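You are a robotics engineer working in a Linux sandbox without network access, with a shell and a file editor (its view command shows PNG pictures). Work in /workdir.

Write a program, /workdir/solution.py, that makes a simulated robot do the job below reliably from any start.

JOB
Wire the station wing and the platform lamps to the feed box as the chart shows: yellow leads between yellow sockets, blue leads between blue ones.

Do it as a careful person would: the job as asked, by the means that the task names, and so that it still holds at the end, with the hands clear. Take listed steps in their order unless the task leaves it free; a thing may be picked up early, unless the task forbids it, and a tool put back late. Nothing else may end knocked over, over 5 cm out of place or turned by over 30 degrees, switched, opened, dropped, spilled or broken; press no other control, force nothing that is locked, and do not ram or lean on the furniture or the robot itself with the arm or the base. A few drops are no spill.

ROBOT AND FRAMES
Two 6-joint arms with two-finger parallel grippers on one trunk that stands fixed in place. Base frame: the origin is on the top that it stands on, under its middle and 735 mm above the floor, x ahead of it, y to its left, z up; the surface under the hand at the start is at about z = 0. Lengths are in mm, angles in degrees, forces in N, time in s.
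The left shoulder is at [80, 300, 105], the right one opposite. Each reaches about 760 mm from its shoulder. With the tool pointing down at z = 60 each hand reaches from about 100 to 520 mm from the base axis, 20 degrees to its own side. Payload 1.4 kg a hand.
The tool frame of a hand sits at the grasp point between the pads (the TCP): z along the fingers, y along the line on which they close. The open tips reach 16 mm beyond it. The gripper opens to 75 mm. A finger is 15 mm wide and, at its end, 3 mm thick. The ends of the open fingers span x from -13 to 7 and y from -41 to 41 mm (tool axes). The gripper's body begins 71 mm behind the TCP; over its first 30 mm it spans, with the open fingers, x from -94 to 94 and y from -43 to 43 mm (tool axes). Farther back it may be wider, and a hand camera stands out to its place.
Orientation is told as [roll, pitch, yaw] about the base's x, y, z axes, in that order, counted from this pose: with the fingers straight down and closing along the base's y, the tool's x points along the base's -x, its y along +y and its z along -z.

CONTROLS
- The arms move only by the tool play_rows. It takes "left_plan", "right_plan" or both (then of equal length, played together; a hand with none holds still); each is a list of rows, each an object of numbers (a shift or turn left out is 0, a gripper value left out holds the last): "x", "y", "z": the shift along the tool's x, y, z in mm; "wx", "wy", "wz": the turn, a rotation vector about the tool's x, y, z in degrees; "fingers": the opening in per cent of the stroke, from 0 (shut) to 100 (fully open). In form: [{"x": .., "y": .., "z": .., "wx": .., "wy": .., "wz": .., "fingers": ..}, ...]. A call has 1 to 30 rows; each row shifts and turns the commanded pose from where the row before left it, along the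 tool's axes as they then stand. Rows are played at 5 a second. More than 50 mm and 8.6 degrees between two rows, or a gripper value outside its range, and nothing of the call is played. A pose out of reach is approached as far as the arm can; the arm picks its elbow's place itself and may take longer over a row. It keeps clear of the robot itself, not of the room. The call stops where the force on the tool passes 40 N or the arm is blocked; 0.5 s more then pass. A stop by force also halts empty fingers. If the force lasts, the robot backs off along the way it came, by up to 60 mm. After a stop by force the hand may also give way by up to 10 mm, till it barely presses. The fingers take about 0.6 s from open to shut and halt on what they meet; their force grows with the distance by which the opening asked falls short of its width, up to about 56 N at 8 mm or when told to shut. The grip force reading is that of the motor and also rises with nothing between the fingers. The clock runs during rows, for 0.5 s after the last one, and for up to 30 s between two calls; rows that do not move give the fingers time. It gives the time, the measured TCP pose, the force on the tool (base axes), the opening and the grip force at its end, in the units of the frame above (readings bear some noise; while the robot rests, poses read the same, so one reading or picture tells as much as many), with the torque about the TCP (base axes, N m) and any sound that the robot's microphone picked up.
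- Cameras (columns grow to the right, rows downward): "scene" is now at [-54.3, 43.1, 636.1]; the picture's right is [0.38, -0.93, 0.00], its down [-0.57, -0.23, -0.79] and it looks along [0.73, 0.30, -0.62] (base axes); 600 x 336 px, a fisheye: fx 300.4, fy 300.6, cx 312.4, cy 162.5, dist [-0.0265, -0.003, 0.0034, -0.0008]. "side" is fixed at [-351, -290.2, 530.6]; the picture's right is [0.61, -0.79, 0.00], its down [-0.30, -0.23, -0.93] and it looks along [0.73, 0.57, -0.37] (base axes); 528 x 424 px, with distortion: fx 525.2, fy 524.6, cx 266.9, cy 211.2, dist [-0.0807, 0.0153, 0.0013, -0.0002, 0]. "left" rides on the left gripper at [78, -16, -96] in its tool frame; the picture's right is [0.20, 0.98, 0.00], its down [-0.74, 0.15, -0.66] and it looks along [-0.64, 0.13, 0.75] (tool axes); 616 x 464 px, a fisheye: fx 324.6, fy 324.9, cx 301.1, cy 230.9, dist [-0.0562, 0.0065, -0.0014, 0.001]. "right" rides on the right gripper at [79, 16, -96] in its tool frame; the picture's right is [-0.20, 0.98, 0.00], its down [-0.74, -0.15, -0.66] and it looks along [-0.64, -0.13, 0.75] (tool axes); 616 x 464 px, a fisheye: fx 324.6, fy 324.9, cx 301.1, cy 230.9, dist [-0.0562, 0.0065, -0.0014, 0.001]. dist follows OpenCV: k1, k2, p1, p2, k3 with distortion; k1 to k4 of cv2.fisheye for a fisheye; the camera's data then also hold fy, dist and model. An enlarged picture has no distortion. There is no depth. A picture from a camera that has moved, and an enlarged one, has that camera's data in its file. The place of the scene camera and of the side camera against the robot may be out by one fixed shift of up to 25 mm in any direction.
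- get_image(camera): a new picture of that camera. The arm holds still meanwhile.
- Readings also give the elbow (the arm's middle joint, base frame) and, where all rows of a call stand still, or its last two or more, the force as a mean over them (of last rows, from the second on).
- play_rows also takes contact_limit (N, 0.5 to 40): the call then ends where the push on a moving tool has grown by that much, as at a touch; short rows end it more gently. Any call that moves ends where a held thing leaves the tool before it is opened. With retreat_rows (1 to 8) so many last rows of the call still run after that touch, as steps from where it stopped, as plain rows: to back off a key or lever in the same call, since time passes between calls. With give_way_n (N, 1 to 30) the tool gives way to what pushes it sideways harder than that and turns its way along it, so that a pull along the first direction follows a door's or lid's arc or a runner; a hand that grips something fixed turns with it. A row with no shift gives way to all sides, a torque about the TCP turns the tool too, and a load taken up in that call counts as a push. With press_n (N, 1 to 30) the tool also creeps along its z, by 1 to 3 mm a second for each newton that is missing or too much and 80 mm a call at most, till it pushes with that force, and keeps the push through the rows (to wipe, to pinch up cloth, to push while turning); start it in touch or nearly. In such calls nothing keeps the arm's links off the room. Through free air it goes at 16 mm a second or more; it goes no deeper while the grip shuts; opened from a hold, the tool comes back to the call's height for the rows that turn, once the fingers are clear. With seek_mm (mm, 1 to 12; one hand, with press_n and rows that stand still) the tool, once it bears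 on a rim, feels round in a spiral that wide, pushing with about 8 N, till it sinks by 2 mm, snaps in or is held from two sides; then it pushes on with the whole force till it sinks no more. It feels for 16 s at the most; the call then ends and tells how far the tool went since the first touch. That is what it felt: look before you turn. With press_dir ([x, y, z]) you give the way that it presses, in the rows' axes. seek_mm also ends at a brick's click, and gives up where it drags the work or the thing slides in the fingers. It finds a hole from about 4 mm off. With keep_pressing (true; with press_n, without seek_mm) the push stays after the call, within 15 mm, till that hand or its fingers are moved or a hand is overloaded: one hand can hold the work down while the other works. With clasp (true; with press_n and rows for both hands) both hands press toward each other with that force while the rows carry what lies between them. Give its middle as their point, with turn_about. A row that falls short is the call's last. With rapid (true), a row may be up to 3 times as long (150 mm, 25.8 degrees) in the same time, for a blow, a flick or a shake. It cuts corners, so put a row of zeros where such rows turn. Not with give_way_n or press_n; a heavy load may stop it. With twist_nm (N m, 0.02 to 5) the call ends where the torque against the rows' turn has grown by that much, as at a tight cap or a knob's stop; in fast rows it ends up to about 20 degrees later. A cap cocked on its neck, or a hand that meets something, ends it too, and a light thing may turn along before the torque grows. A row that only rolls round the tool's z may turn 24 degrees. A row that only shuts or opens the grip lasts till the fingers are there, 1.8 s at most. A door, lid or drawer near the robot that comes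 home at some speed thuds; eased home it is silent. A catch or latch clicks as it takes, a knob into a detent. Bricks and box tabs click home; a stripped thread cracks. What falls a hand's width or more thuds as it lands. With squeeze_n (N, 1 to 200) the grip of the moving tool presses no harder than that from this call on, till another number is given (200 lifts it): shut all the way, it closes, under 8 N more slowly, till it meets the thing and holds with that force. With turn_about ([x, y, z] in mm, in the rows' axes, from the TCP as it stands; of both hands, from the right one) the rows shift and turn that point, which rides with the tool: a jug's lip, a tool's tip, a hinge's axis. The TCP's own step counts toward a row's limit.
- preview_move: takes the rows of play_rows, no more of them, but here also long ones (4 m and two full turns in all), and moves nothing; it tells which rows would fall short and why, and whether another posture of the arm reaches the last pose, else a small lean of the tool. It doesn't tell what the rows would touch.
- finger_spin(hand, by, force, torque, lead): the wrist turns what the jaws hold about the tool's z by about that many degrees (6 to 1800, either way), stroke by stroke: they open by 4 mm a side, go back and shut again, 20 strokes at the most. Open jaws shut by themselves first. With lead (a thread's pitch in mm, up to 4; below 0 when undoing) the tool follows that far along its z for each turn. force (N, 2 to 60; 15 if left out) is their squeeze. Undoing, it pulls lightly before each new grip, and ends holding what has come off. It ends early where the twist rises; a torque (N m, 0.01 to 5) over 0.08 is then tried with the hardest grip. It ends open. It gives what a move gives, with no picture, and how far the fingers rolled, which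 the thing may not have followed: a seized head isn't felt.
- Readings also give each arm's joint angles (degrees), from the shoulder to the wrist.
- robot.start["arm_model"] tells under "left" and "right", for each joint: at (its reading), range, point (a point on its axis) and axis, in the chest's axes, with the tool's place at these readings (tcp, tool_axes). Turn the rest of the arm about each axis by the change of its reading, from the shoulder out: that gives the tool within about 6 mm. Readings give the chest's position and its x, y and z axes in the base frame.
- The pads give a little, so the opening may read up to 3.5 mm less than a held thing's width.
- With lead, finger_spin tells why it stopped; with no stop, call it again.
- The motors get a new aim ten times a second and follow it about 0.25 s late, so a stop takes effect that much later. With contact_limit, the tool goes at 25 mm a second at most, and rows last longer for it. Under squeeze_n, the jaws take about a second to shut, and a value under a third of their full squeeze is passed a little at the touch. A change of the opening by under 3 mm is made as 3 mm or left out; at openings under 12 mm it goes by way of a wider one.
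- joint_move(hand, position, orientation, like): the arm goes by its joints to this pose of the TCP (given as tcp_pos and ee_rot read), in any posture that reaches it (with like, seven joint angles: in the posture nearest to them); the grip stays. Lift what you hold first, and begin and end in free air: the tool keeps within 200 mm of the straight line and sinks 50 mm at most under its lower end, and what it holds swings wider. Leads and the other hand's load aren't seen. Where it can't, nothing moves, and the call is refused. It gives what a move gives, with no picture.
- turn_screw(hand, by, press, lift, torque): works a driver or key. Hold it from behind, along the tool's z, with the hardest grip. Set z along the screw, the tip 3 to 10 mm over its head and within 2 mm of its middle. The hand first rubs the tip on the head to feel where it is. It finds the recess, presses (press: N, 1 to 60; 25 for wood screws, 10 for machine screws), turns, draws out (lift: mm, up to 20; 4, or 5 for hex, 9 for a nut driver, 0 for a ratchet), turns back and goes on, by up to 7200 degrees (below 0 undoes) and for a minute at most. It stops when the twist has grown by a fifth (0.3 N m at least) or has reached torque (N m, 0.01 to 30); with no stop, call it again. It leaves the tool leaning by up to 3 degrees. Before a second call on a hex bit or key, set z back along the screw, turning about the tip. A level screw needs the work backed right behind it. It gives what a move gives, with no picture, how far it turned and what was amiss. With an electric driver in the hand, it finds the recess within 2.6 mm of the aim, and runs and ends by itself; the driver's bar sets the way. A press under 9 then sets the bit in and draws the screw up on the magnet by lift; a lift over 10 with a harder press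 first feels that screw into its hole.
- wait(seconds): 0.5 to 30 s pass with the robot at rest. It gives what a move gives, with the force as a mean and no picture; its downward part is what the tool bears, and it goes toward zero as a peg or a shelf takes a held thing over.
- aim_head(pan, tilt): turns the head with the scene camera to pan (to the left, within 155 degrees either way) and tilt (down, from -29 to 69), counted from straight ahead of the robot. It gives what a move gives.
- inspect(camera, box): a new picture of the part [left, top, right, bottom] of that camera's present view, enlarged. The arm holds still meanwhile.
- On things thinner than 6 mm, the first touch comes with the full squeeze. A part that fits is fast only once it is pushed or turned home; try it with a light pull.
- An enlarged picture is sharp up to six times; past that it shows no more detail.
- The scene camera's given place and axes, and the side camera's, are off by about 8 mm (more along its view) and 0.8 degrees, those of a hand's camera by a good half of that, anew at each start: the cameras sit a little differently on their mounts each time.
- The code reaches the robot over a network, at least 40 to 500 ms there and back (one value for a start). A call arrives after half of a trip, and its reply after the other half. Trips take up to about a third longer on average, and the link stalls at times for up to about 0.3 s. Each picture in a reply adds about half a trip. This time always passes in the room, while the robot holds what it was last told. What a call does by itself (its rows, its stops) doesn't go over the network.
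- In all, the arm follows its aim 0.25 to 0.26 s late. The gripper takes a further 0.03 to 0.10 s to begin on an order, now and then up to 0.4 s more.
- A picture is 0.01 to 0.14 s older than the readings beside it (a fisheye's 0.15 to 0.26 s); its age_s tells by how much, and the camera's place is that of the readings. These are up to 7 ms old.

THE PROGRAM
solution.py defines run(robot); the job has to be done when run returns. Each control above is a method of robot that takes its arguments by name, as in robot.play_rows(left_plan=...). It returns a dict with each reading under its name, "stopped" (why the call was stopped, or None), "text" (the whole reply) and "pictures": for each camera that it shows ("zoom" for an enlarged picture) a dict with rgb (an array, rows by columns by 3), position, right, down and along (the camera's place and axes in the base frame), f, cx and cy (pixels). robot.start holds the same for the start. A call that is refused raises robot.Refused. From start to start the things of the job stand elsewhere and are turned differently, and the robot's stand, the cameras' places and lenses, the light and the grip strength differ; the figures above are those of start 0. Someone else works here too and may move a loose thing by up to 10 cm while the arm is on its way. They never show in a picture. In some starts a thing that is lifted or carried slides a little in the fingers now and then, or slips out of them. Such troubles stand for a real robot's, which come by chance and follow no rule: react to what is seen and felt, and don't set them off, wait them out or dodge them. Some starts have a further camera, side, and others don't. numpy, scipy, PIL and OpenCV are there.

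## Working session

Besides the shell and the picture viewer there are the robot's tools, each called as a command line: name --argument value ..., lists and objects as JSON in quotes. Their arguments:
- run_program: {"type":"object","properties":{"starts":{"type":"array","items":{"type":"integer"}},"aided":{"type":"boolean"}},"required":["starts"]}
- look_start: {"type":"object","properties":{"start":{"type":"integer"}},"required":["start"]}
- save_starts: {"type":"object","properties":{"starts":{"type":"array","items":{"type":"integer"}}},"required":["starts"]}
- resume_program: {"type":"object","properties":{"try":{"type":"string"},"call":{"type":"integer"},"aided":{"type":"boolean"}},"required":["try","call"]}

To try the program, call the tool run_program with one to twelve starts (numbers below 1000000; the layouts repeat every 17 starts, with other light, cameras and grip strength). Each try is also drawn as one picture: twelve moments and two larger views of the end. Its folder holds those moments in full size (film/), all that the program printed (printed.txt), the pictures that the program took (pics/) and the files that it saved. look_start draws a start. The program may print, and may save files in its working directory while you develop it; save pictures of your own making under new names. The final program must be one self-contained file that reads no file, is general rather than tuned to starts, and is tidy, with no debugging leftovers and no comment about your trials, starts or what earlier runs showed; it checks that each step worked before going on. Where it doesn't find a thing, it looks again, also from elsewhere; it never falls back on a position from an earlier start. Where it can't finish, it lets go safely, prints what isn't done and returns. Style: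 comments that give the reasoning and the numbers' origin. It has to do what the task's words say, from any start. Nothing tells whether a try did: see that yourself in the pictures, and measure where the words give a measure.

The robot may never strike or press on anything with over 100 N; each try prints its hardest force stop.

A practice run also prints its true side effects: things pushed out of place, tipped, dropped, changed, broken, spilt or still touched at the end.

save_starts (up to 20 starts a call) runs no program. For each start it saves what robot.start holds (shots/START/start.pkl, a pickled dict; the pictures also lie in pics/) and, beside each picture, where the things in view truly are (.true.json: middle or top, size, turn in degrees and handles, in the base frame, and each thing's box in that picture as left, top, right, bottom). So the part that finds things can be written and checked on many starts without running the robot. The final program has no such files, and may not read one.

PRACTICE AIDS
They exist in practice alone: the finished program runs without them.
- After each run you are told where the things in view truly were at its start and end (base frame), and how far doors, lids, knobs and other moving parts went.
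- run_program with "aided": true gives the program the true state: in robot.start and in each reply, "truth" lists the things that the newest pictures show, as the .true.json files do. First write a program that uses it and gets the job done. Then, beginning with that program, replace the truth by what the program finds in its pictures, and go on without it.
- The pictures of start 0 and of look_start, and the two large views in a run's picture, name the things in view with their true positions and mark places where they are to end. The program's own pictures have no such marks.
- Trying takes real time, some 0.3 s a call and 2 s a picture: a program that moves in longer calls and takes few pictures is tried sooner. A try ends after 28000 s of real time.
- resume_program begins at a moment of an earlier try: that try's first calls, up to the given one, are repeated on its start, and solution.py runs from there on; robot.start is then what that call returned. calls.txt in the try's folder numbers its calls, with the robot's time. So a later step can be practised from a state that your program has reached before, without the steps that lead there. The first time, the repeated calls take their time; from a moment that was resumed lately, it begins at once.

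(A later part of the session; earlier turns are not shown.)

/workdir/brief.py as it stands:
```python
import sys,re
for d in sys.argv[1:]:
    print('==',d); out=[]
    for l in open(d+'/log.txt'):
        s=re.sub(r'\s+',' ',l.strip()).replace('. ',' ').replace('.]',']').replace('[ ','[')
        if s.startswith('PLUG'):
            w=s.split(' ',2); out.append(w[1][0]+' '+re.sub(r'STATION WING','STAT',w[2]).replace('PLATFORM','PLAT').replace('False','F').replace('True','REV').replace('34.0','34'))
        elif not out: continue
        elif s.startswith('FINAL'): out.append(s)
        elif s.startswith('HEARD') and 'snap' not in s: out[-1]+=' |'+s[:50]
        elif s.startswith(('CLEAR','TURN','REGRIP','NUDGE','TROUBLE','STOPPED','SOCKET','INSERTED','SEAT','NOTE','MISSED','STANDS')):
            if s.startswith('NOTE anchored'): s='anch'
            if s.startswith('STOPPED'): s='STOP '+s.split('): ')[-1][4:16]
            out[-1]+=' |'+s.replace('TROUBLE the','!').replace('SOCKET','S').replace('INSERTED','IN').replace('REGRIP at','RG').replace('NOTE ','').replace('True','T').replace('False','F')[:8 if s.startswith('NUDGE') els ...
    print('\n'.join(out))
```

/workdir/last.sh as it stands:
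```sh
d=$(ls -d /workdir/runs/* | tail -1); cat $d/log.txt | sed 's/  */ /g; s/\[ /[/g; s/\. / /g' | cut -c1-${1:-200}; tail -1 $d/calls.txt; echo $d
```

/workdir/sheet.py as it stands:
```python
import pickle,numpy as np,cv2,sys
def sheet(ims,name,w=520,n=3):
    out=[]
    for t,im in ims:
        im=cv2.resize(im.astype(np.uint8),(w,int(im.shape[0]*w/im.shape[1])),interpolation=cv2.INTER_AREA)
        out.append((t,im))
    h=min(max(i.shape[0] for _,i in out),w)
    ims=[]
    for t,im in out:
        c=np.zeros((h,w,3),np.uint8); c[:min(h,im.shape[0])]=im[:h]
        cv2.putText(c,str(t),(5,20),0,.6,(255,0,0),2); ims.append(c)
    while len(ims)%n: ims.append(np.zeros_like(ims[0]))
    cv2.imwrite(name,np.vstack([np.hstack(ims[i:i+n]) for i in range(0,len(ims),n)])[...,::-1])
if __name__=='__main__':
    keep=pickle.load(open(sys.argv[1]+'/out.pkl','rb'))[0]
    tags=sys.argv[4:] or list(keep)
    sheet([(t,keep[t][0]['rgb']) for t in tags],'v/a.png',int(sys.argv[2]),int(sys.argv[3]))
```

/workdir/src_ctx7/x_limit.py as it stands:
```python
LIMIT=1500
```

```bash
cd /workdir && cat src/p3_arm.py src/p5_hand.py
```

```text
# ---------------------------------------------------------------- the left arm
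# The links' sizes are those of robot.start["arm_model"], turned to right angles.

ARM_FOOT = np.array([60.0, 300.0, 105.0])
JOINT_RANGE = np.array([[-148, 173], [-88, 118], [2, 175], [-88, 88], [2, 178], [-118, 118]], float)
WRIST_TO_TCP = np.array([44.0, 0.0, 166.3])
# Friction makes each joint stop this far short of its command, going up and going down.
LAG_UP = np.array([0.42, 1.1, 0.8, 1.5, 1.2, 0.9])
LAG_DOWN = np.array([0.40, 1.5, 1.3, 1.5, 1.3, 0.9])
STIFFNESS = np.radians([80, 80, 80, 10, 10, 10])  # N m for each degree of lag


def chain(q):
    """The joints' axes, a point on each, and the tool's pose, in the base frame."""
    links = (((0, 0, 0), -EZ, 0), ((20, 0, 0), EY, 0), ((0, 0, 264), EY, 90),
             ((245, 0, 60), EY, 90), ((0, 0, -74), EX, 90), ((0, 0, 0), EZ, 0))
    axes, points, frame, place = [], [], np.eye(3), ARM_FOOT
    for angle, (offset, axis, zero) in zip(q, links):
        place = place + frame @ offset
        frame = frame @ turn(axis * (angle - zero))
        axes.append(frame @ axis)
        points.append(place)
    return np.array(axes), np.array(points), pose(frame @ DOWN, place + frame @ DOWN @ WRIST_TO_TCP)


def tool_at(q):
    return chain(q)[2]


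def moves_at(q):
    """How the TCP moves for a degree of each joint."""
    axes, points, tool = chain(q)
    return np.radians(np.cross(axes, tool[:3, 3] - points))


def joints_for(tool):
    """The joint angles for a tool pose in the base frame, elbow up; beyond its reach the arm points there."""
    wrist = apply(tool, -WRIST_TO_TCP) - ARM_FOOT
    swing = heading_of(wrist)
    m = turn(-swing * EZ) @ tool[:3, :3] @ DOWN
    pitch, yaw, roll = np.arctan2(m[0, 2], m[2, 2]), np.arcsin(np.clip(-m[1, 2], -1, 1)), np.arctan2(m[1, 0], m[1, 1])
    out, up = np.hypot(wrist[0], wrist[1]) - 20 + 74 * np.sin(pitch), wrist[2] + 74 * np.cos(pitch)
    upper, fore = 264.0, np.hypot(245, 60)
    span = np.clip(np.hypot(out, up), 20, upper + fore - 1e-6)
    elbow = np.pi - np.arccos((upper ** 2 + fore ** 2 - span ** 2) / (2 * upper * fore)) + np.arctan2(60, 245)
    shoulder = np.arctan2(out, up) - np.arccos((upper ** 2 + span ** 2 - fore ** 2) / (2 * upper * span))
    return np.r_[-swing, np.degrees([shoulder, elbow, pitch + np.pi - shoulder - elbow, yaw + np.pi / 2, roll])]


def raised(q, height):
    """The joint angles at which the shoulder alone has lifted the hand by that much."""
    return q + (0, height / moves_at(q)[1, 2], 0, 0, 0, 0)


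def lead_for(q, point, force):
    """How far the commands must lead the joints to press with `force` at `point` (base frame)."""
    axes, points, _ = chain(q)
    return (axes * np.cross(point - points, force)).sum(1) / 1000 / STIFFNESS


def weight_torques(q):
    """Roughly the torque (N m) that the arm's weight puts on each joint; only its shape matters."""
    axes, points, tool = chain(q)
    middles = np.array([(points[1] + points[2]) / 2, (points[2] + points[3]) / 2, (points[3] + points[4]) / 2,
                        points[4], apply(tool, (-40, 0, -95))])
    weights = np.array([13.0, 10.0, 4.5, 4.0, 8.0]) * np.triu(np.ones((6, 5)), -1)
    levers = (weights @ middles - weights.sum(1)[:, None] * points) / 1000
    return axes[:, 1] * levers[:, 0] - axes[:, 0] * levers[:, 1]


class Calibration:
    """Where the hand truly is for given readings: a Kalman filter, fed with the hand camera's
    views of the board. Its state holds each joint's zero error, sag under weight and play,
    the error of the camera's mount and the board's place."""

    ZERO, SAG, PLAY, MOUNT, BOARD = (slice(k, k + 6) for k in range(0, 30, 6))

    def __init__(self, mount, board):
        self.mount_read, self.board_seen = mount, board
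        self.x = np.zeros(30)
        self.x[self.SAG] = (0, 0.04, 0.03, 0.35, 0.4, 0)
        self.x[self.PLAY] = (0.18, 0.03, 0.03, 0.12, 0.15, 0.12)
        self.covariance = np.diag(np.square([1, 1, 1.5, 3, 2.5, 2.5,
                                             1e-3, 0.04, 0.04, 0.2, 0.3, 1e-3,
                                             0.08, 0.04, 0.04, 0.1, 0.1, 0.1,
                                             0.6, 0.6, 0.6, 3, 3, 3,
                                             1, 1, 1.5, 20, 20, 8]))

    def mount(self, x=None):
        return nudged(self.mount_read, (self.x if x is None else x)[self.MOUNT])

    def board(self, x=None):
        """The board's pose in the base frame."""
        return nudged(self.board_seen, (self.x if x is None else x)[self.BOARD])

    def errors(self, q, drive, x=None):
        """True minus read joint angles. `drive` is -1 to 1: which way each motor last pulled."""
        x = self.x if x is None else x
        return x[self.ZERO] + x[self.SAG] * weight_torques(q) - x[self.PLAY] * drive

    def tool(self, q, drive, x=None):
        return inverse(self.board(x)) @ tool_at(q + self.errors(q, drive, x))

    def joints(self, tool, drive=0.0):
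        """The readings at which the tool truly has this pose in the board's frame."""
        q = joints_for(self.board() @ tool)
        return q - self.errors(q, drive)

    def limits(self, q):
        """The least and the greatest readings: a joint's range binds both its reading and its true angle."""
        errors = self.errors(q, 0.0)
        return JOINT_RANGE[:, 0] - np.minimum(errors, 0), JOINT_RANGE[:, 1] - np.maximum(errors, 0)

    def learn(self, miss_at, noise, gate=np.inf):
        """Takes in a measurement; miss_at(x) is how far it is from what the state x predicts."""
        x = self.x
        for _ in range(2):
            miss, slope = jacobian(miss_at, x)
            miss = miss + slope @ (self.x - x)
            spread = slope @ self.covariance @ slope.T + noise
            gain = self.covariance @ slope.T @ np.linalg.inv(spread)
            x = self.x - gain @ miss
        surprise = np.sqrt(miss @ np.linalg.solve(spread, miss))
        if surprise < gate:
            self.x, self.covariance = x, self.covariance - gain @ slope @ self.covariance
        return surprise


def read_tool(reply):
    roll, pitch, yaw = reply["left_ee_rot"]
    return pose(turn(yaw * EZ) @ turn(pitch * EY) @ turn(roll * EX) @ DOWN, reply["left_tcp_pos"])


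def rows_for(step, count):
    """So many rows that make this step, given in the tool's frame, along a straight line."""
    spin = turn_of(step) / count
    return [dict(zip(("x", "y", "z", "wx", "wy", "wz"), np.r_[turn(spin * k).T @ step[:3, 3] / count, spin].tolist()))
            for k in range(count)]


class Arm:
    """Moves the left arm by its joints, making up for their friction."""

    def __init__(self, robot):
        self.robot = robot
        self.snapped = False  # whether a plug was heard to go home
        self.adrift = False   # whether the commanded pose is known only roughly
        self.note(robot.start)
        self.command = self.q.copy()

    def note(self, reply):
        self.reply = reply
        self.q = joints_for(read_tool(reply))
        self.width = reply["left_gripper_width"]
        self.snapped |= "snap" in reply["text"]
        self.adrift |= bool(reply["stopped"]) or "out of reach" in reply["text"]
        say_if("out of reach" in reply["text"], 'NOTE', [l[-90:] for l in reply["text"].split('\n') if 'out of reach' in l])
        say_if('heard' in reply["text"], '  HEARD', [l for l in reply["text"].split('\n') if 'heard' in l], reply['t'])
        return reply

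    @property
    def drive(self):
        lag = self.command - self.q
        return np.clip(lag / np.where(lag > 0, LAG_UP, LAG_DOWN), -1, 1)

    def rows_to(self, commands):
        rows, last = [], tool_at(self.command)
        for target in map(tool_at, commands):
            step, last = inverse(last) @ target, target
            # Just inside the limits of a row, 50 mm and 8.6 degrees.
            rows += rows_for(step, int(max(np.linalg.norm(step[:3, 3]) / 48, np.linalg.norm(turn_of(step)) / 8.4)) + 1)
        return rows

    def reaches(self, commands):
        text = self.robot.preview_move(left_plan=self.rows_to(commands))["text"]
        return "short by" not in text

    def play(self, commands, rest=1):
        """Plays these joint commands, one row each, and `rest` rows that stand still."""
        rows = self.rows_to(commands) + [{"x": 0}] * rest
        self.command = commands[-1]
        for k in range(0, len(rows), 30):
            reply = self.note(self.robot.play_rows(left_plan=rows[k:k + 30]))
            say_if(k + 30 >= len(rows), '    ~', reply['t'], len(rows), self.q.round(0), (self.command - self.q).round(1), [l for l in reply['text'].split('\n') if not l.startswith(('left_', 'right_', 't:', 'chest', 'head', 'left joints'))] or '')
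            if reply["stopped"]:
                say('STOPPED', reply["stopped"][:70], reply["t"], (self.command - self.q).round(1), reply["left_contact_force"])
                self.command = self.q.copy()
                return False
        return True

    def anchor(self):
        """Rows are steps from the commanded pose, which a stop or a pose out of reach shifts by an unknown
        amount. A joint move to where the hand is makes it known again; that needs free air."""
        q = np.clip(self.q, JOINT_RANGE[:, 0] + 1, JOINT_RANGE[:, 1] - 1)
        tool = tool_at(q)
        m = tool[:3, :3] @ DOWN
        angles = np.degrees([np.arctan2(m[2, 1], m[2, 2]), -np.arcsin(m[2, 0]), np.arctan2(m[1, 0], m[0, 0])])
        try:
            self.note(self.robot.joint_move(hand="left", position=tool[:3, 3].tolist(), orientation=angles.tolist(),
                                            like=np.insert(q, 2, 0).tolist()))
            say('NOTE anchored', self.command - q, self.q - q)
            self.command, self.adrift = q, False
        except self.robot.Refused as why:
            say('NOTE anchor refused', why)
            pass  # the next move tries again from elsewhere

    def follow(self, path):
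        """Leads the readings along a path of joint angles: each joint that is to move is commanded
        ahead by its lag."""
        commands, last, lead = [], self.q, np.clip(self.command - self.q, -LAG_DOWN, LAG_UP)
        for q in path:
            lead = np.where(q - last > 0.05, LAG_UP, np.where(q - last < -0.05, -LAG_DOWN, lead))
            commands.append(np.clip(q + lead, JOINT_RANGE[:, 0] + 0.3, JOINT_RANGE[:, 1] - 0.3))
            last = q
        return self.play(commands)

    def sweep(self, corners, degrees=6.0, mm=35.0):
        """Follows straight lines in joint space through the corners, at about that much a row."""
        corners = np.array([self.q, *corners])
        places = np.array([tool_at(q)[:3, 3] for q in corners])
        lengths = np.maximum(np.abs(np.diff(corners, axis=0)).max(1) / degrees,
                             np.linalg.norm(np.diff(places, axis=0), axis=1) / mm)
        reached = np.r_[0, np.cumsum(lengths + 1e-6)]
        stops = np.linspace(0, reached[-1], int(reached[-1]) + 2)[1:]
        return self.follow(np.array([np.interp(stops, reached, angles) for angles in corners.T]).T)

    def grip(self, width, **options):
        self.note(self.robot.play_rows(left_plan=[{"fingers": min(width / 0.75, 100)}], **options))
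        return self.width

    def ease(self):
        """Takes back the commands to where the joints are; under a push they are wound up like springs."""
        self.play(np.linspace(self.command, self.q, int(np.abs(self.command - self.q).max() / 3) + 2)[1:])

    def release(self, width):
        """Opens the fingers from a hold, with the full squeeze for next time. Unless it is eased first, the arm jumps."""
        self.ease()
        self.grip(width, squeeze_n=200)


# ---------------------------------------------------------------- the hand and its camera

PARKED = np.array([0, -35, 85, 55, 90, 0.0])  # folded back, out of the head camera's view


@lru_cache
def gripper(width):
    """The gripper, opened that wide, as convex parts in the tool's frame. A finger is slim for 30 mm and
    then flares; its front edge is straight, and its back edge slopes to the corner of the body."""
    sections = ((16, -8, 3), (-14, -39, 8), (-66, -94, 25))  # z, the back edge's x, the thickness
    fingers = [[(x, side * (width / 2 + out), z) for z, back, thick in pair for x in (7, back) for out in (0, thick)]
               for pair in (sections[:2], sections[1:]) for side in (-1, 1)]
    blocks = (product((-94, 10), (-45, 45), (-66, -110)),     # the body
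              product((-80, -8), (-35, 35), (-110, -210)),    # the wrist
              product((77, 113), (-34, 2), (-102, -138)))     # the camera
    return [ConvexHull(list(corners)) for corners in (*fingers, *blocks)]


def outside(points, width):
    """About how far points, given in the tool's frame, lie outside the gripper."""
    return np.min([(points @ part.equations[:, :3].T + part.equations[:, 3]).max(-1) for part in gripper(round(width))], 0)


def clearance(tool, width, points):
    near = apply(inverse(tool), points)
    return outside(near[(np.abs(near) < (130, 70, 220)).all(1)], width).min(initial=20)


def tops_of(blocks):
    """Points all over the blocks' tops, which are what a hand from above would meet."""
    return np.array([(x, y, z1) for (x0, y0, _), (x1, y1, z1) in blocks
                     for x in np.linspace(x0, x1, int((x1 - x0) / 8) + 2) for y in np.linspace(y0, y1, int((y1 - y0) / 4) + 2)])


def skin_of(plugs):
    """Points on the surface of these plugs."""
    ring = [(x, r * np.cos(a), r * np.sin(a)) for x, r in ((PIN, 2), (7, 2), *product(range(-24, 1, 4), [6.2]), *RELIEF)
            for a in np.radians(np.arange(0, 360, 60))]
    return np.array([apply(plug, ring) for plug in plugs]).reshape(-1, 3)


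def standing(socket, heading=0.0):
    """The pose of a plug that is home in this socket, for a hand that points along `heading`."""
    return pose(turn(heading * EZ) @ turn(90 * EY) @ turn(180 * EX), socket)


class Hand:
    """The left hand in the board's frame: where it is, how it gets somewhere and what it sees."""

    def __init__(self, robot, arm, board):
        self.robot, self.arm = robot, arm
        self.lens = Picture(robot.start["pictures"]["left"])
        self.calibration = Calibration(inverse(read_tool(robot.start)) @ self.lens.read, board)
        self.scenery = tops_of([*BOARD, LAMPS])
        self.taken = []  # the sockets in which plugs stand

    def tool(self):
        return self.calibration.tool(self.arm.q, self.arm.drive)

    def camera(self):
        return self.tool() @ self.calibration.mount()

    def room(self, tool):
        """How far the tightest joint is from its end. The elbow is stretched at 14 degrees."""
        q = self.calibration.joints(tool)
        low, high = self.calibration.limits(q)
        return min((q - low).min(), (high - q).min(), (q[2] - 14.1) / 4)

    def stretch(self, q):
        """With the elbow bent by less than 55 degrees, the hand lies up to 15 mm short of where the
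        calibration has it. Gives about that many mm."""
        return 0.4 * max(55 - q[2], 0)

    def foot(self):
        return apply(inverse(self.calibration.board()), ARM_FOOT)

    def corrected(self, goal, tool, wanted, gain=1.0):
        """The joint angles to aim at instead of `goal`, which has brought the tool to `tool` and not to `wanted`.
        Where a joint of the wrist is at its end, the first three keep the place right at the cost of the turn."""
        board = self.calibration.board()
        goal = goal + gain * (joints_for(board @ wanted) - joints_for(board @ tool))
        low, high = self.calibration.limits(goal)
        within = np.clip(goal, low + 2, high - 2)
        moves = moves_at(within)
        within[:3] += np.linalg.solve(moves[:3] @ moves[:3].T + 0.2 * np.eye(3), moves[:3] @ ((goal - within) @ moves))
        within[2] = max(within[2], 18)
        return within

    def shift(self, by, mm=10):
        """Moves the tool along a straight line, at about so many mm a row."""
        tool = self.tool()
        return self.arm.sweep([self.corrected(self.arm.q, tool, shifted(tool, by * k / 3)) for k in (1, 2, 3)], mm / 5, mm)

    def rising(self, tool):
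        """How a thing that the hand holds at this pose moves for each mm that the shoulder alone lifts it."""
        axes, points, _ = chain(self.arm.q)
        board = self.calibration.board()
        move = np.cross(axes[1], apply(board, tool[:3, 3]) - points[1]) @ board[:3, :3]
        return move / move[2]

    def give(self):
        """How many mm the shoulder gives way to a newton on the fingertips."""
        return np.degrees(moves_at(self.arm.q)[1, 2]) ** 2 / 1000 / np.degrees(STIFFNESS[1])

    def sink(self, by):
        """Lets the hand down with the shoulder alone, which is exact, since friction holds the other joints."""
        return self.arm.follow([raised(self.arm.q, -by * k / 3) for k in (1, 2, 3, 3)])

    def obstacles(self, plug, others):
        """Points that are in the way of fingers that go for this plug: on the board, but for what the plug
        lies on, on the plugs that stand in it, and on the other loose ones."""
        higher = self.scenery[self.scenery[:, 2] > level_of(plug) + 1]
        return np.concatenate([higher, skin_of([*map(standing, self.taken), *others])])

    def past_fingers(self, points):
        """Which of these points the fingers do not hide from the hand's camera."""
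        points = apply(inverse(self.tool()), points)[:, None]
        sights = points + (self.calibration.mount()[:3, 3] - points) * np.linspace(0.01, 0.6, 24)[:, None]
        return outside(sights, self.arm.width).min(1) > 0.5

    def picture(self):
        return Picture(self.robot.get_image(camera="left")["pictures"]["left"])

    def enlarged(self, camera, points):
        return Picture(self.robot.inspect(camera="left", box=self.lens.box(camera, points))["pictures"]["zoom"])

    def look(self, sweeps=(0, 4), least=0.55):
        """Takes a picture and learns from the board in it. Gives the picture, the camera's pose,
        and whether the board bore that pose out."""
        calibration, q, drive, picture = self.calibration, self.arm.q, self.arm.drive, self.picture()
        for span in sweeps:
            camera = sweep_camera(picture, self.camera(), span) if span else self.camera()
            camera, information, share, count = track_board([picture], camera, (12, 12, 8, 8, 5, 3, 3))
            noise = np.linalg.inv(information + np.eye(6) * 1e-3) + np.diag(np.repeat([0.15, 0.6 + self.stretch(q)], 3) ** 2)
            say('  look', span, difference(camera, self.camera()).round(1), round(share, 2), count)
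            if share > least and count > 80 and calibration.learn(
                    lambda x: difference(calibration.tool(q, drive, x) @ calibration.mount(x), camera), noise, 7) < 7:
                return picture, camera, True
        return picture, self.camera(), False

    def travel(self, q, margin=40):
        """Goes to the joint angles q. Wherever the straight way would pass less than `margin` over the
        table, the scenery or the arching cords of standing plugs, the shoulder lifts the whole arm."""
        if self.arm.adrift:
            self.arm.anchor()
        start = self.arm.q
        points = np.concatenate([((part.points[:, None] + part.points) / 2)[np.triu_indices(8)]
                                 for part in gripper(round(self.arm.width))])
        blocks = np.array([*BOARD, LAMPS, BACKDROP, *((socket - 50, socket + (50, 50, 65)) for socket in self.taken)])

        def lift_at(joints):
            for lift in np.arange(0, 60, 1.5):
                p = apply(self.calibration.tool(joints - lift * np.eye(6)[1], 0), points)
                if (p[:, 2] - height_under(p, blocks, 12)).min() > margin:
                    break
            return lift

        way = np.linspace(start, q, 13)
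        lifts = np.array([lift_at(joints) for joints in way])
        way[:, 1] -= np.max([lift - 3 * np.abs(np.arange(13) - k) for k, lift in enumerate(lifts)], 0)
        arrived = self.arm.sweep([*way, q])
        # In free air no joint lags by more than 2 degrees.
        if arrived and (self.arm.adrift or np.abs(self.arm.command - self.arm.q).max() > 2.8):
            self.arm.anchor()
        return arrived

    def arrive(self, q, steeply=True):
        """Joints that stick cannot make small steps, but they do stop within a millimetre of the same
        place after the same run-up. So every fine move starts from about a degree back. The wrist turns
        against the shoulder's swing to keep the fingers in line, and against the elbow to come down steeply."""
        moves = moves_at(q)
        way = np.array([0.7, 1, 0.8, -1.4 if steeply else 1.2, -1.2 * np.sign(moves[4] @ moves[0]), 1.2])
        start, back = self.arm.q, q - way
        count = int(np.abs(back - start).max() / 2.5) + 1
        return self.arm.follow([*np.linspace(start, back, count + 1)[1:], *np.linspace(back, q, 4)])

    def calibrate(self):
        """Looks at the board from a few postures. The first is high, since the head camera's idea of
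        the board's place may be 30 mm out and the hand's readings 6 degrees."""
        learnt = 0
        for place, aside, tilt in (((-90, 0, 200), 0, 10), ((-80, 90, 140), -20, 50), ((-80, -90, 140), 25, 20),
                                   ((-110, 40, 150), -60, 10), ((-120, -40, 220), 20, 30), ((-100, 0, 130), 50, 40)):
            heading = heading_of(place - self.foot()) + aside
            tools = [pose(turn(heading * EZ) @ turn(-t * EY) @ DOWN, place) for t in range(tilt, 70, 5)]
            tools = [tool for tool in tools if self.room(tool) > 4]
            if tools and self.travel(self.calibration.joints(tools[0]), 60):
                learnt += self.look((0, 5, 14), 0.68)[2]
            if learnt == 4:
                break
        say('cal', self.calibration.x)
        return learnt >= 2
```

```bash
cd /workdir && cat src/x_common.py src/x_limit.py build.py ds.py; ls runs/031_start138 runs/031_start138/film; ls runs/031_start138/pics | wc -l
```

```text
import pickle,os
np.set_printoptions(precision=2,suppress=True,linewidth=200)
LOG=open('log.txt','w'); DUMPS=[0]; META=open('meta.pkl','wb')
def say(*a): print(*a,file=LOG,flush=True)
def dump(tag,p,**extra):
    DUMPS[0]+=1; name=f'd{DUMPS[0]:03d}_{tag}.jpg'
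    cv2.imwrite(name,p.rgb[...,::-1].astype(np.uint8),[cv2.IMWRITE_JPEG_QUALITY,95,cv2.IMWRITE_JPEG_SAMPLING_FACTOR,cv2.IMWRITE_JPEG_SAMPLING_FACTOR_444])
    pickle.dump(dict(name=name,tag=tag,focal=p.focal,centre=p.centre,read=p.read,fisheye=p.fisheye,**extra),META); META.flush()
    say('   #',DUMPS[0],tag)
def say_if(c,*a):
    if c: say(*a)
LIMIT=1900
import sys,glob,re
parts=sorted(glob.glob('/workdir/src/p[0-9]_*.py'))
src=''.join(open(p).read() for p in parts)
open('/workdir/core.py','w').write(src)
if sys.argv[1:]==['final']:
    src=''.join(l for l in src.splitlines(True) if not re.match(r'\s*(say|say_if|dump)\(',l) and '# DEV' not in l)
else:
    for extra in sys.argv[1:]: src+='\n\n'+open(extra).read()
open('/workdir/solution.py','w').write(src)
import sys,glob,cv2
from sheet import sheet
# ds.py RUNNO W N start:id ...
run,w,n=sys.argv[1],int(sys.argv[2]),int(sys.argv[3]); ims=[]
for a in sys.argv[4:]:
    s,ids=a.split(':')
    for i in ids.split(','):
        for f in sorted(glob.glob(f'runs/{run}_start{s}/d{int(i):03d}_*.jpg')): ims.append((s+' '+f.split('/')[-1][1:-4],cv2.imread(f)[...,::-1]))
sheet(ims,'v/a.png',w,n)
runs/031_start138:
calls.txt
d001_survey.jpg
d002_find.jpg
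d003_lying.jpg
d004_lying.jpg
d005_lying.jpg
d006_held.jpg
d007_aim.jpg
d008_held.jpg
d009_held.jpg
d010_held.jpg
d011_held.jpg
d012_held.jpg
d013_held.jpg
d014_survey.jpg
d015_find.jpg
d016_lying.jpg
d017_lying.jpg
d018_lying.jpg
d019_held.jpg
d020_held.jpg
d021_aim.jpg
d022_held.jpg
d023_held.jpg
d024_held.jpg
d025_held.jpg
d026_held.jpg
d027_held.jpg
d028_nosocket.jpg
d029_survey.jpg
d030_seat.jpg
d031_seat.jpg
d032_held.jpg
d033_held.jpg
d034_held.jpg
d035_held.jpg
d036_held.jpg
d037_held.jpg
d038_held.jpg
d039_held.jpg
d040_held.jpg
d041_held.jpg
d042_survey.jpg
d043_seat.jpg
d044_seat.jpg
d045_seat.jpg
d046_seat.jpg
d047_seat.jpg
d048_held.jpg
d049_held.jpg
d050_held.jpg
d051_held.jpg
d052_held.jpg
d053_held.jpg
d054_held.jpg
d055_held.jpg
d056_held.jpg
d057_held.jpg
d058_survey.jpg
d059_find.jpg
d060_lying.jpg
d061_lying.jpg
d062_lying.jpg
d063_held.jpg
d064_held.jpg
d065_aim.jpg
d066_held.jpg
d067_held.jpg
d068_held.jpg
d069_held.jpg
d070_held.jpg
d071_held.jpg
d072_survey.jpg
d073_find.jpg
d074_lying.jpg
d075_lying.jpg
d076_lying.jpg
d077_held.jpg
d078_held.jpg
d079_aim.jpg
d080_held.jpg
d081_held.jpg
d082_held.jpg
d083_held.jpg
d084_held.jpg
d085_held.jpg
d086_nosocket.jpg
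d087_held.jpg
d088_held.jpg
d089_nosocket.jpg
d090_held.jpg
d091_nosocket.jpg
d092_survey.jpg
d093_seat.jpg
d094_seat.jpg
d095_seat.jpg
d096_held.jpg
d097_held.jpg
d098_held.jpg
d099_held.jpg
d100_held.jpg
d101_held.jpg
d102_held.jpg
d103_held.jpg
d104_held.jpg
d105_survey.jpg
d106_seat.jpg
d107_seat.jpg
d108_seat.jpg
d109_seat.jpg
d110_seat.jpg
d111_held.jpg
d112_held.jpg
d113_held.jpg
d114_held.jpg
d115_held.jpg
d116_held.jpg
d117_held.jpg
d118_held.jpg
d119_held.jpg
d120_survey.jpg
d121_find.jpg
d122_lying.jpg
d123_lying.jpg
d124_lying.jpg
d125_held.jpg
d126_held.jpg
d127_aim.jpg
d128_held.jpg
d129_held.jpg
d130_held.jpg
d131_held.jpg
d132_survey.jpg
d133_find.jpg
d134_lying.jpg
d135_lying.jpg
d136_lying.jpg
d137_lying.jpg
d138_held.jpg
d139_aim.jpg
d140_held.jpg
d141_held.jpg
d142_held.jpg
d143_held.jpg
d144_held.jpg
d145_held.jpg
d146_held.jpg
d147_survey.jpg
d148_find.jpg
d149_lying.jpg
d150_lying.jpg
d151_lying.jpg
d152_held.jpg
d153_aim.jpg
d154_held.jpg
d155_held.jpg
d156_held.jpg
d157_held.jpg
d158_held.jpg
d159_held.jpg
d160_held.jpg
d161_survey.jpg
d162_find.jpg
d163_lying.jpg
d164_lying.jpg
d165_lying.jpg
d166_held.jpg
d167_aim.jpg
d168_held.jpg
d169_held.jpg
d170_held.jpg
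d171_held.jpg
d172_held.jpg
d173_held.jpg
d174_held.jpg
d175_held.jpg
d176_held.jpg
d177_aim.jpg
d178_held.jpg
d179_held.jpg
d180_held.jpg
d181_held.jpg
d182_held.jpg
d183_nosocket.jpg
d184_survey.jpg
d185_survey.jpg
d186_survey.jpg
d187_survey.jpg
film
film.png
log.txt
meta.pkl
pics
printed.txt
solution.py

runs/031_start138/film:
00_0s.png
01_41s.png
02_102s.png
03_166s.png
04_251s.png
05_350s.png
06_514s.png
07_605s.png
08_698s.png
09_825s.png
10_1018s.png
11_1034s.png
780
```

```bash
cd /workdir && python3 brief.py runs/031_start138 runs/031_start144 runs/031_start147 runs/031_start151 | cut -c1-220; python3 ds.py 031 616 3 138:21,28,30,79,86,93
```

```text
== runs/031_start138
y PLAT [-70 -80 5] 88 (34, F, 0) 8.6 26.8 |S -197.8 0 |IN T 13.9 85.2
b STAT [-74 51 6] -102 (5, F, 0) 14.3 88.9 |RG [-170 -100 6] -102 |S 197.8 0 |IN T 12.7 186.2 |SEAT 197.8 12.7 26 45 |STOP arm was bloc |["1 (row 1: the arm can't take that  |SEATED F 12.7 261.4 |anch |SEAT 197.8 12.7 26
b PLAT [-158 -160 6] 66 (15, F, 0) 18.5 349.8 |RG [-150 -120 6] 86 |S -231.8 0 |IN T 13.8 435.5
y STAT [-160 53 6] -96 (-5, F, 0) 4.2 439.2 |RG [-210 -40 6] -96 |S 231.8 5 |IN T 13.0 540.2 |SEAT 231.8 13.0 21 25 |STOP arm was bloc |["1 (row 1: the arm can't take that  |SEATED F 13.0 612.9 |anch |SEAT 231.8 13.0 21 
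y WING [-209 55 6] -120 (15, F, 0) 20.0 698.1 |RG [-270 100 6] -170 |S -60.95 40 |IN T 13.8 778.3
b WING [-132 49 6] -66 (34, F, 0) 20.0 781.8 |S -94.95 40 |IN T 13.8 849.4
b LAMPS [-199 -141 5] 118 (34, F, 0) 20.0 853.1 |S 60.95 0 |IN T 13.8 920.0
y LAMPS [-110 -79 5] 93 (34, F, 0) 20.0 923.7 |S 94.95 0 |MISSED [0.24 -2.05 0.1 ] |IN T 13.6 1014.7 |STANDS -231.8 0.38 |search 1 |STANDS -231.8 0.38 |search 2 |STANDS -231.8 0.38 |search 3 |STANDS -231.8 0.39
FINAL [('Sb', 12.7), ('Wb', 13.8), ('Lb', 13.8), ('Pb', 13.8), ('Sy', 13.0), ('Wy', 13.8), ('Ly', 13.6), ('Py', 13.9)]
== runs/031_start144
y PLAT [-54 -60 5] 85 (15, F, 0) 12.0 27.6 |RG [-130 -80 6] 85 |S -197.8 0 |IN T 13.9 120.4
b STAT [-76 55 6] -92 (5, F, 0) 18.3 124.1 |RG [-150 -20 6] -82 |S 197.8 0 |IN T 14.1 233.9 |anch
y STAT [-154 159 6] -70 (5, F, 0) 18.6 238.8 |RG [-190 60 6] -60 |! plug is not in the fingers |anch
b PLAT [-186 -41 5] 87 (5, REV, 0) 18.5 307.7 |TURN to [-170 -40 6] 107
b PLAT [-170 -41 5] 102 (34, F, 0) 20.0 357.4 |S -231.8 0 |IN T 13.9 425.9
y STAT [-190 62 6] -68 (15, F, 0) 17.0 429.9 |RG [-190 20 6] -68 |S 231.8 5 |IN T 13.4 511.4
y WING [-199 126 6] -124 (5, F, 0) 20.0 515.3 |RG [-250 160 6] 176 |! plug is not in the fingers |anch
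y WING [-261 160 5] -159 (15, F, 0) 20.0 579.4 |RG [-290 160 6] -179 |S -60.95 40 |IN T 13.8 670.3
b WING [-117 54 6] -88 (15, F, 0) 20.0 674.2 |RG [-90 20 6] -68 |! plug is not in the fingers
b WING [-87 20 6] -81 (15, F, 0) 20.0 737.0 |RG [-90 0 6] -71 |S -94.95 40 |IN T 13.8 829.1
b LAMPS [-222 -41 6] 120 (34, F, 0) 20.0 832.9 |S 60.95 0 |IN T 12.6 919.7 |STANDS -60.95 0.43 |SEAT 60.95 12.6 26 0 |SEATED F 12.6 990.4 |anch |SEAT 60.95 12.6 26 0 |SEATED F 12.6 1044.3
y LAMPS [-94 -57 5] 85 (34, F, -2) 20.0 1048.0 |S 94.95 0 |IN T 13.7 1107.2 |search 1 |search 2 |search 3
FINAL [('Sb', 14.1), ('Wb', 13.8), ('Lb', 12.6), ('Pb', 13.9), ('Sy', 13.4), ('Wy', 13.8), ('Ly', 13.7), ('Py', 13.9)]
== runs/031_start147
y PLAT [-52 -118 6] 60 (-25, REV, 0) 4.7 27.6 |TURN to [-170 -100 6] 100
y PLAT [-170 -99 5] 102 (34, F, 0) 20.0 74.1 |S -197.8 0 |IN T 14.1 137.6
b STAT [-106 21 6] -95 (15, F, 0) 18.4 141.4 |RG [-90 -40 6] -85 |S 197.8 0 |IN T 13.9 224.2
y STAT [-129 133 6] -79 (5, F, 0) 18.5 228.2 |RG [-190 60 6] -59 |S 231.8 5 |IN T 13.9 317.6
b WING [-55 243 6] -137 (-25, F, 0) 5.3 321.6 |CLEAR to [-270 180 6] 173
b PLAT [-202 0 6] 84 (5, REV, 0) 18.5 379.3 |TURN to [-170 -40 6] 104
b PLAT [-170 -37 5] 102 (34, F, 0) 20.0 426.7 |S -231.8 0 |IN T 13.8 486.6
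y WING [-181 123 6] -123 (5, F, 0) 20.0 490.3 |RG [-110 80 6] -53 |! plug does not sit well in the fing
y WING [-112 80 6] -81 (15, F, 0) 20.0 562.1 |RG [-90 40 6] -61 |S -60.95 40 |IN T 13.7 642.6
b WING [-274 185 5] -172 (15, F, 0) 20.0 646.4 |RG [-290 120 6] -172 |S -94.95 40 |IN T 13.9 732.9
b LAMPS [-237 1 6] 122 (34, F, 0) 20.0 736.6 |S 60.95 0 |IN F 11.9 802.9 |STANDS -60.95 0.67 |SEAT 60.95 11.9 26 0 |STOP force on the |SEATED T 12 854.9 |anch |SEAT 60.95 12 26 0 |SEATED F 12.6 922.5
y LAMPS [-92 -94 6] 84 (5, F, -2) 20.0 925.9 |RG [-130 -60 6] 94 |S 94.95 0 |MISSED [-1.43 -1.68 0.02] |IN T 13.7 1029.5 |search 1 |search 2 |search 3
FINAL [('Sb', 13.9), ('Wb', 13.9), ('Lb', 12.6), ('Pb', 13.8), ('Sy', 13.9), ('Wy', 13.7), ('Ly', 13.7), ('Py', 14.1)]
== runs/031_start151
b STAT [-55 117 6] -110 (-15, F, 0) 10.3 25.2 |! plug is not in the fingers
b PLAT [-39 -52 5] 84 (15, F, -2) 0.9 62.5 |NUDGE 12 |unseen blue PLATFORM
b STAT [-57 118 6] -112 (-15, F, 0) 12.2 97.8 |RG [-210 -100 6] -112 |S 197.8 0 |STOP held thing l |IN F 8.6 189.6 |anch |unseen blue PLATFORM |SEAT 197.8 8.6 21 45 |STOP arm was bloc |SEATED T 12 240.3 |anch |unseen blu
y PLAT [-111 20 5] 110 (15, F, 0) 14.2 282.0 |RG [-210 20 6] 120 |S -197.8 0 |IN F 13.8 390.5
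b PLAT [-49 -51 5] 92 (-5, F, 0) 6.4 394.6 |RG [-190 -80 6] 102 |S -231.8 0 |IN T 14.0 478.7
y STAT [-158 90 6] -97 (5, F, 0) 17.4 482.5 |RG [-90 0 6] -47 |S 231.8 10 |IN T 14.3 574.3
y WING [-209 94 6] -122 (5, F, 0) 20.0 578.3 |RG [-270 160 6] 168 |S -60.95 40 |! plug has slid in the fingers |STANDS -60.95 0.0
y WING [-274 156 5] -145 (5, F, 0) 20.0 660.3 |RG [-290 140 6] 175 |! plug does not sit well in the fing |STANDS -60.95 0.0
b WING [-114 104 6] -84 (5, F, 0) 20.0 730.0 |RG [-110 60 6] -54 |S -94.95 40 |IN T 13.9 820.5 |STANDS -60.95 0.0
y WING [-273 133 6] -166 (15, F, 0) 20.0 824.2 |RG [-290 100 6] -176 |S -60.95 25 |IN F 14.0 926.2
b LAMPS [-79 -48 5] 85 (34, F, 0) 18.8 930.1 |S 60.95 0 |MISSED [0.7 1.39 -0.84] |IN F 12.0 1026.3 |STANDS -60.95 0.32 |SEAT 60.95 12.0 26 0 |SEATED T 13.5 1075.5
y LAMPS [-137 -10 5] 115 (34, F, 0) 16.5 1079.2 |S 94.95 0 |IN T 13.8 1148.0 |STANDS 60.95 0.71
FINAL [('Sb', 15.1), ('Wb', 13.9), ('Lb', 13.5), ('Pb', 14.0), ('Sy', 14.3), ('Wy', 14.0), ('Ly', 13.8), ('Py', 13.8)]
```

View /workdir/v/a.png

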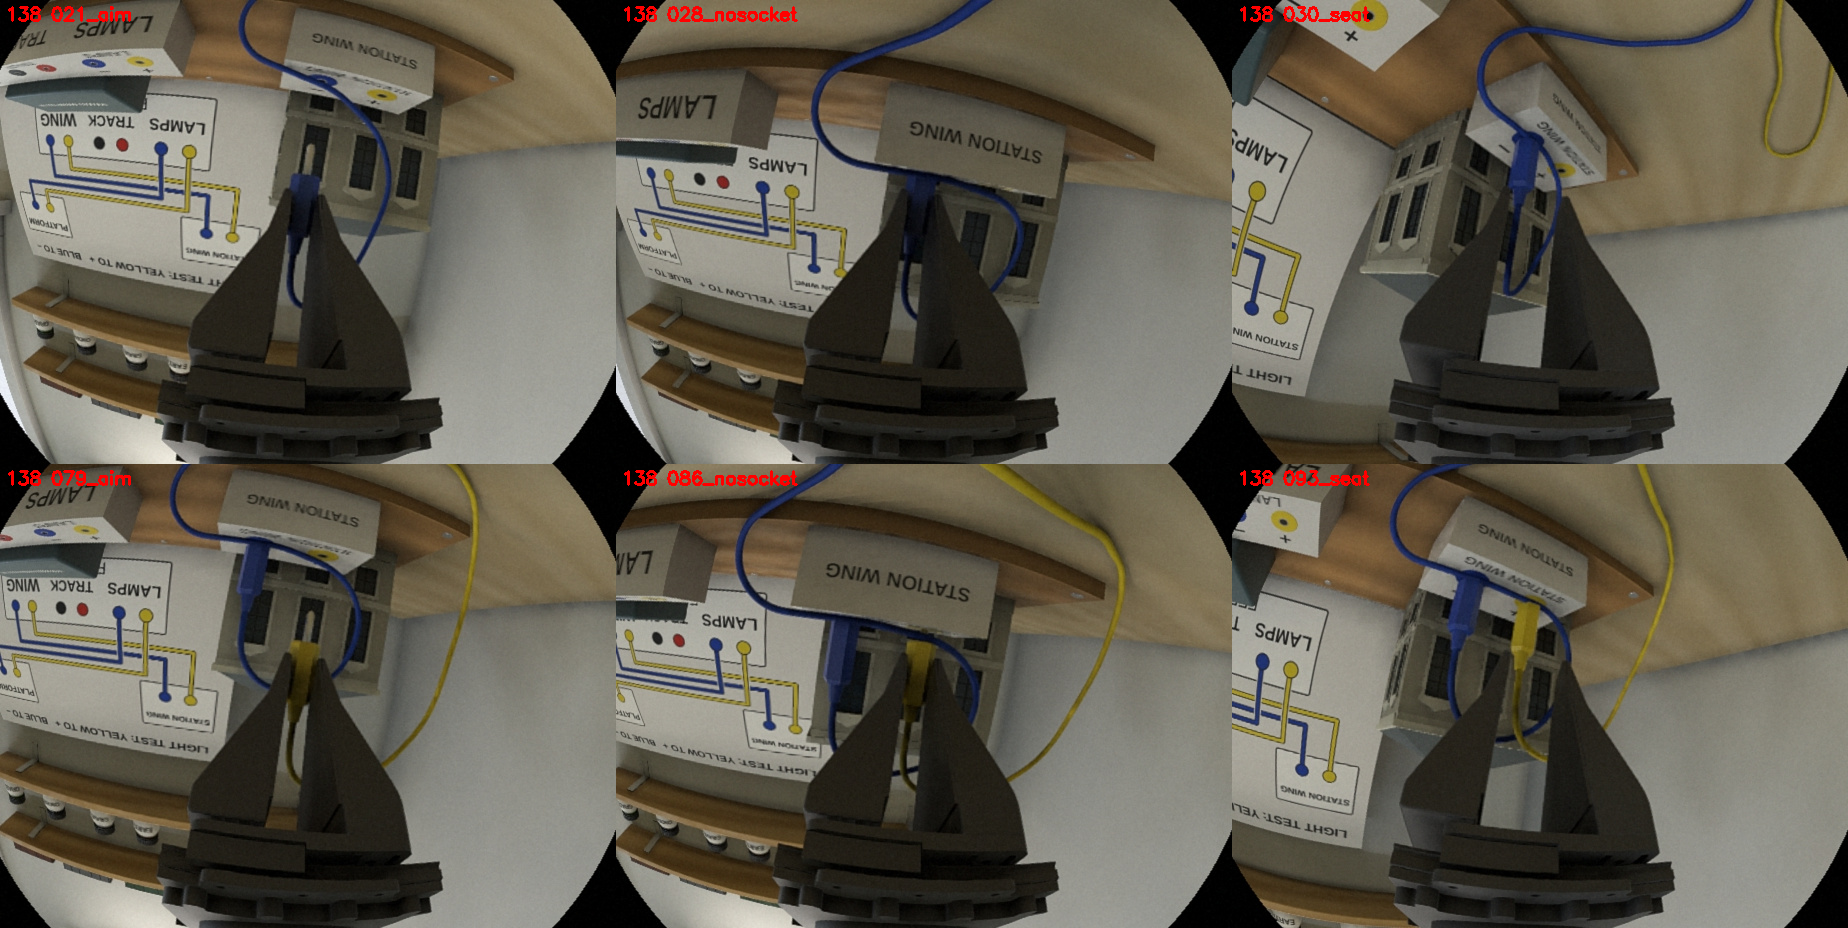

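```bash
cd /workdir && for s in 144 147 151; do echo == $s; grep -nE "^PLUG|aim$|seat$|survey$|INSERTED|SEATED" runs/031_start$s/log.txt | sed 's/^[0-9]*://' | tr '\n' '|' | sed 's/|PLUG/\nPLUG/g; s/  */ /g' | cut -c1-260 | grep -E "blue (LAMPS|STATION)"; done
```

```text
== 144
PLUG blue STATION WING [-76. 55. 6.] -92 (5, False, 0) 18.3 124.1| # 22 aim| INSERTED True 14.1 233.9| # 31 survey
PLUG blue LAMPS [-222. -41. 6.] 120 (34.0, False, 0) 20.0 832.9| # 110 aim| INSERTED True 12.6 919.7| # 118 survey| # 119 seat| # 120 seat| # 121 seat| SEATED False 12.6 990.4| # 132 survey| # 133 seat| # 134 seat| SEATED False 12.6 1044.3| # 137 survey
== 147
PLUG blue STATION WING [-106. 21. 6.] -95 (15, False, 0) 18.4 141.4| # 26 aim| INSERTED True 13.9 224.2| # 32 survey
PLUG blue LAMPS [-237. 1. 6.] 122 (34.0, False, 0) 20.0 736.6| # 114 aim| INSERTED False 11.9 802.9| # 120 survey| # 121 seat| # 122 seat| SEATED True 12 854.9| # 131 survey| # 132 seat| # 133 seat| # 134 seat| SEATED False 12.6 922.5| # 145 survey
== 151
PLUG blue STATION WING [-55. 117. 6.] -110 (-15, False, 0) 10.3 25.2| # 6 survey
PLUG blue STATION WING [-57. 118. 6.] -112 (-15, False, 0) 12.2 97.8| # 18 aim| INSERTED False 8.6 189.6| # 23 survey| # 24 seat| # 25 seat| SEATED True 12 240.3| # 29 survey| # 30 seat| # 31 seat| # 32 seat| # 33 seat| # 34 seat| SEATED False 15.1 278.3| # 36
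PLUG blue LAMPS [-79. -48. 5.] 85 (34.0, False, 0) 18.8 930.1| # 126 aim| # 131 aim| INSERTED False 12.0 1026.3| # 139 survey| # 140 seat| # 141 seat| # 142 seat| SEATED True 13.5 1075.5| # 148 survey
```

```bash
cd /workdir && python3 ds.py 031 616 3 144:110,119,133 147:114,121,132 151:18,24,30
```

```text
(no output)
```

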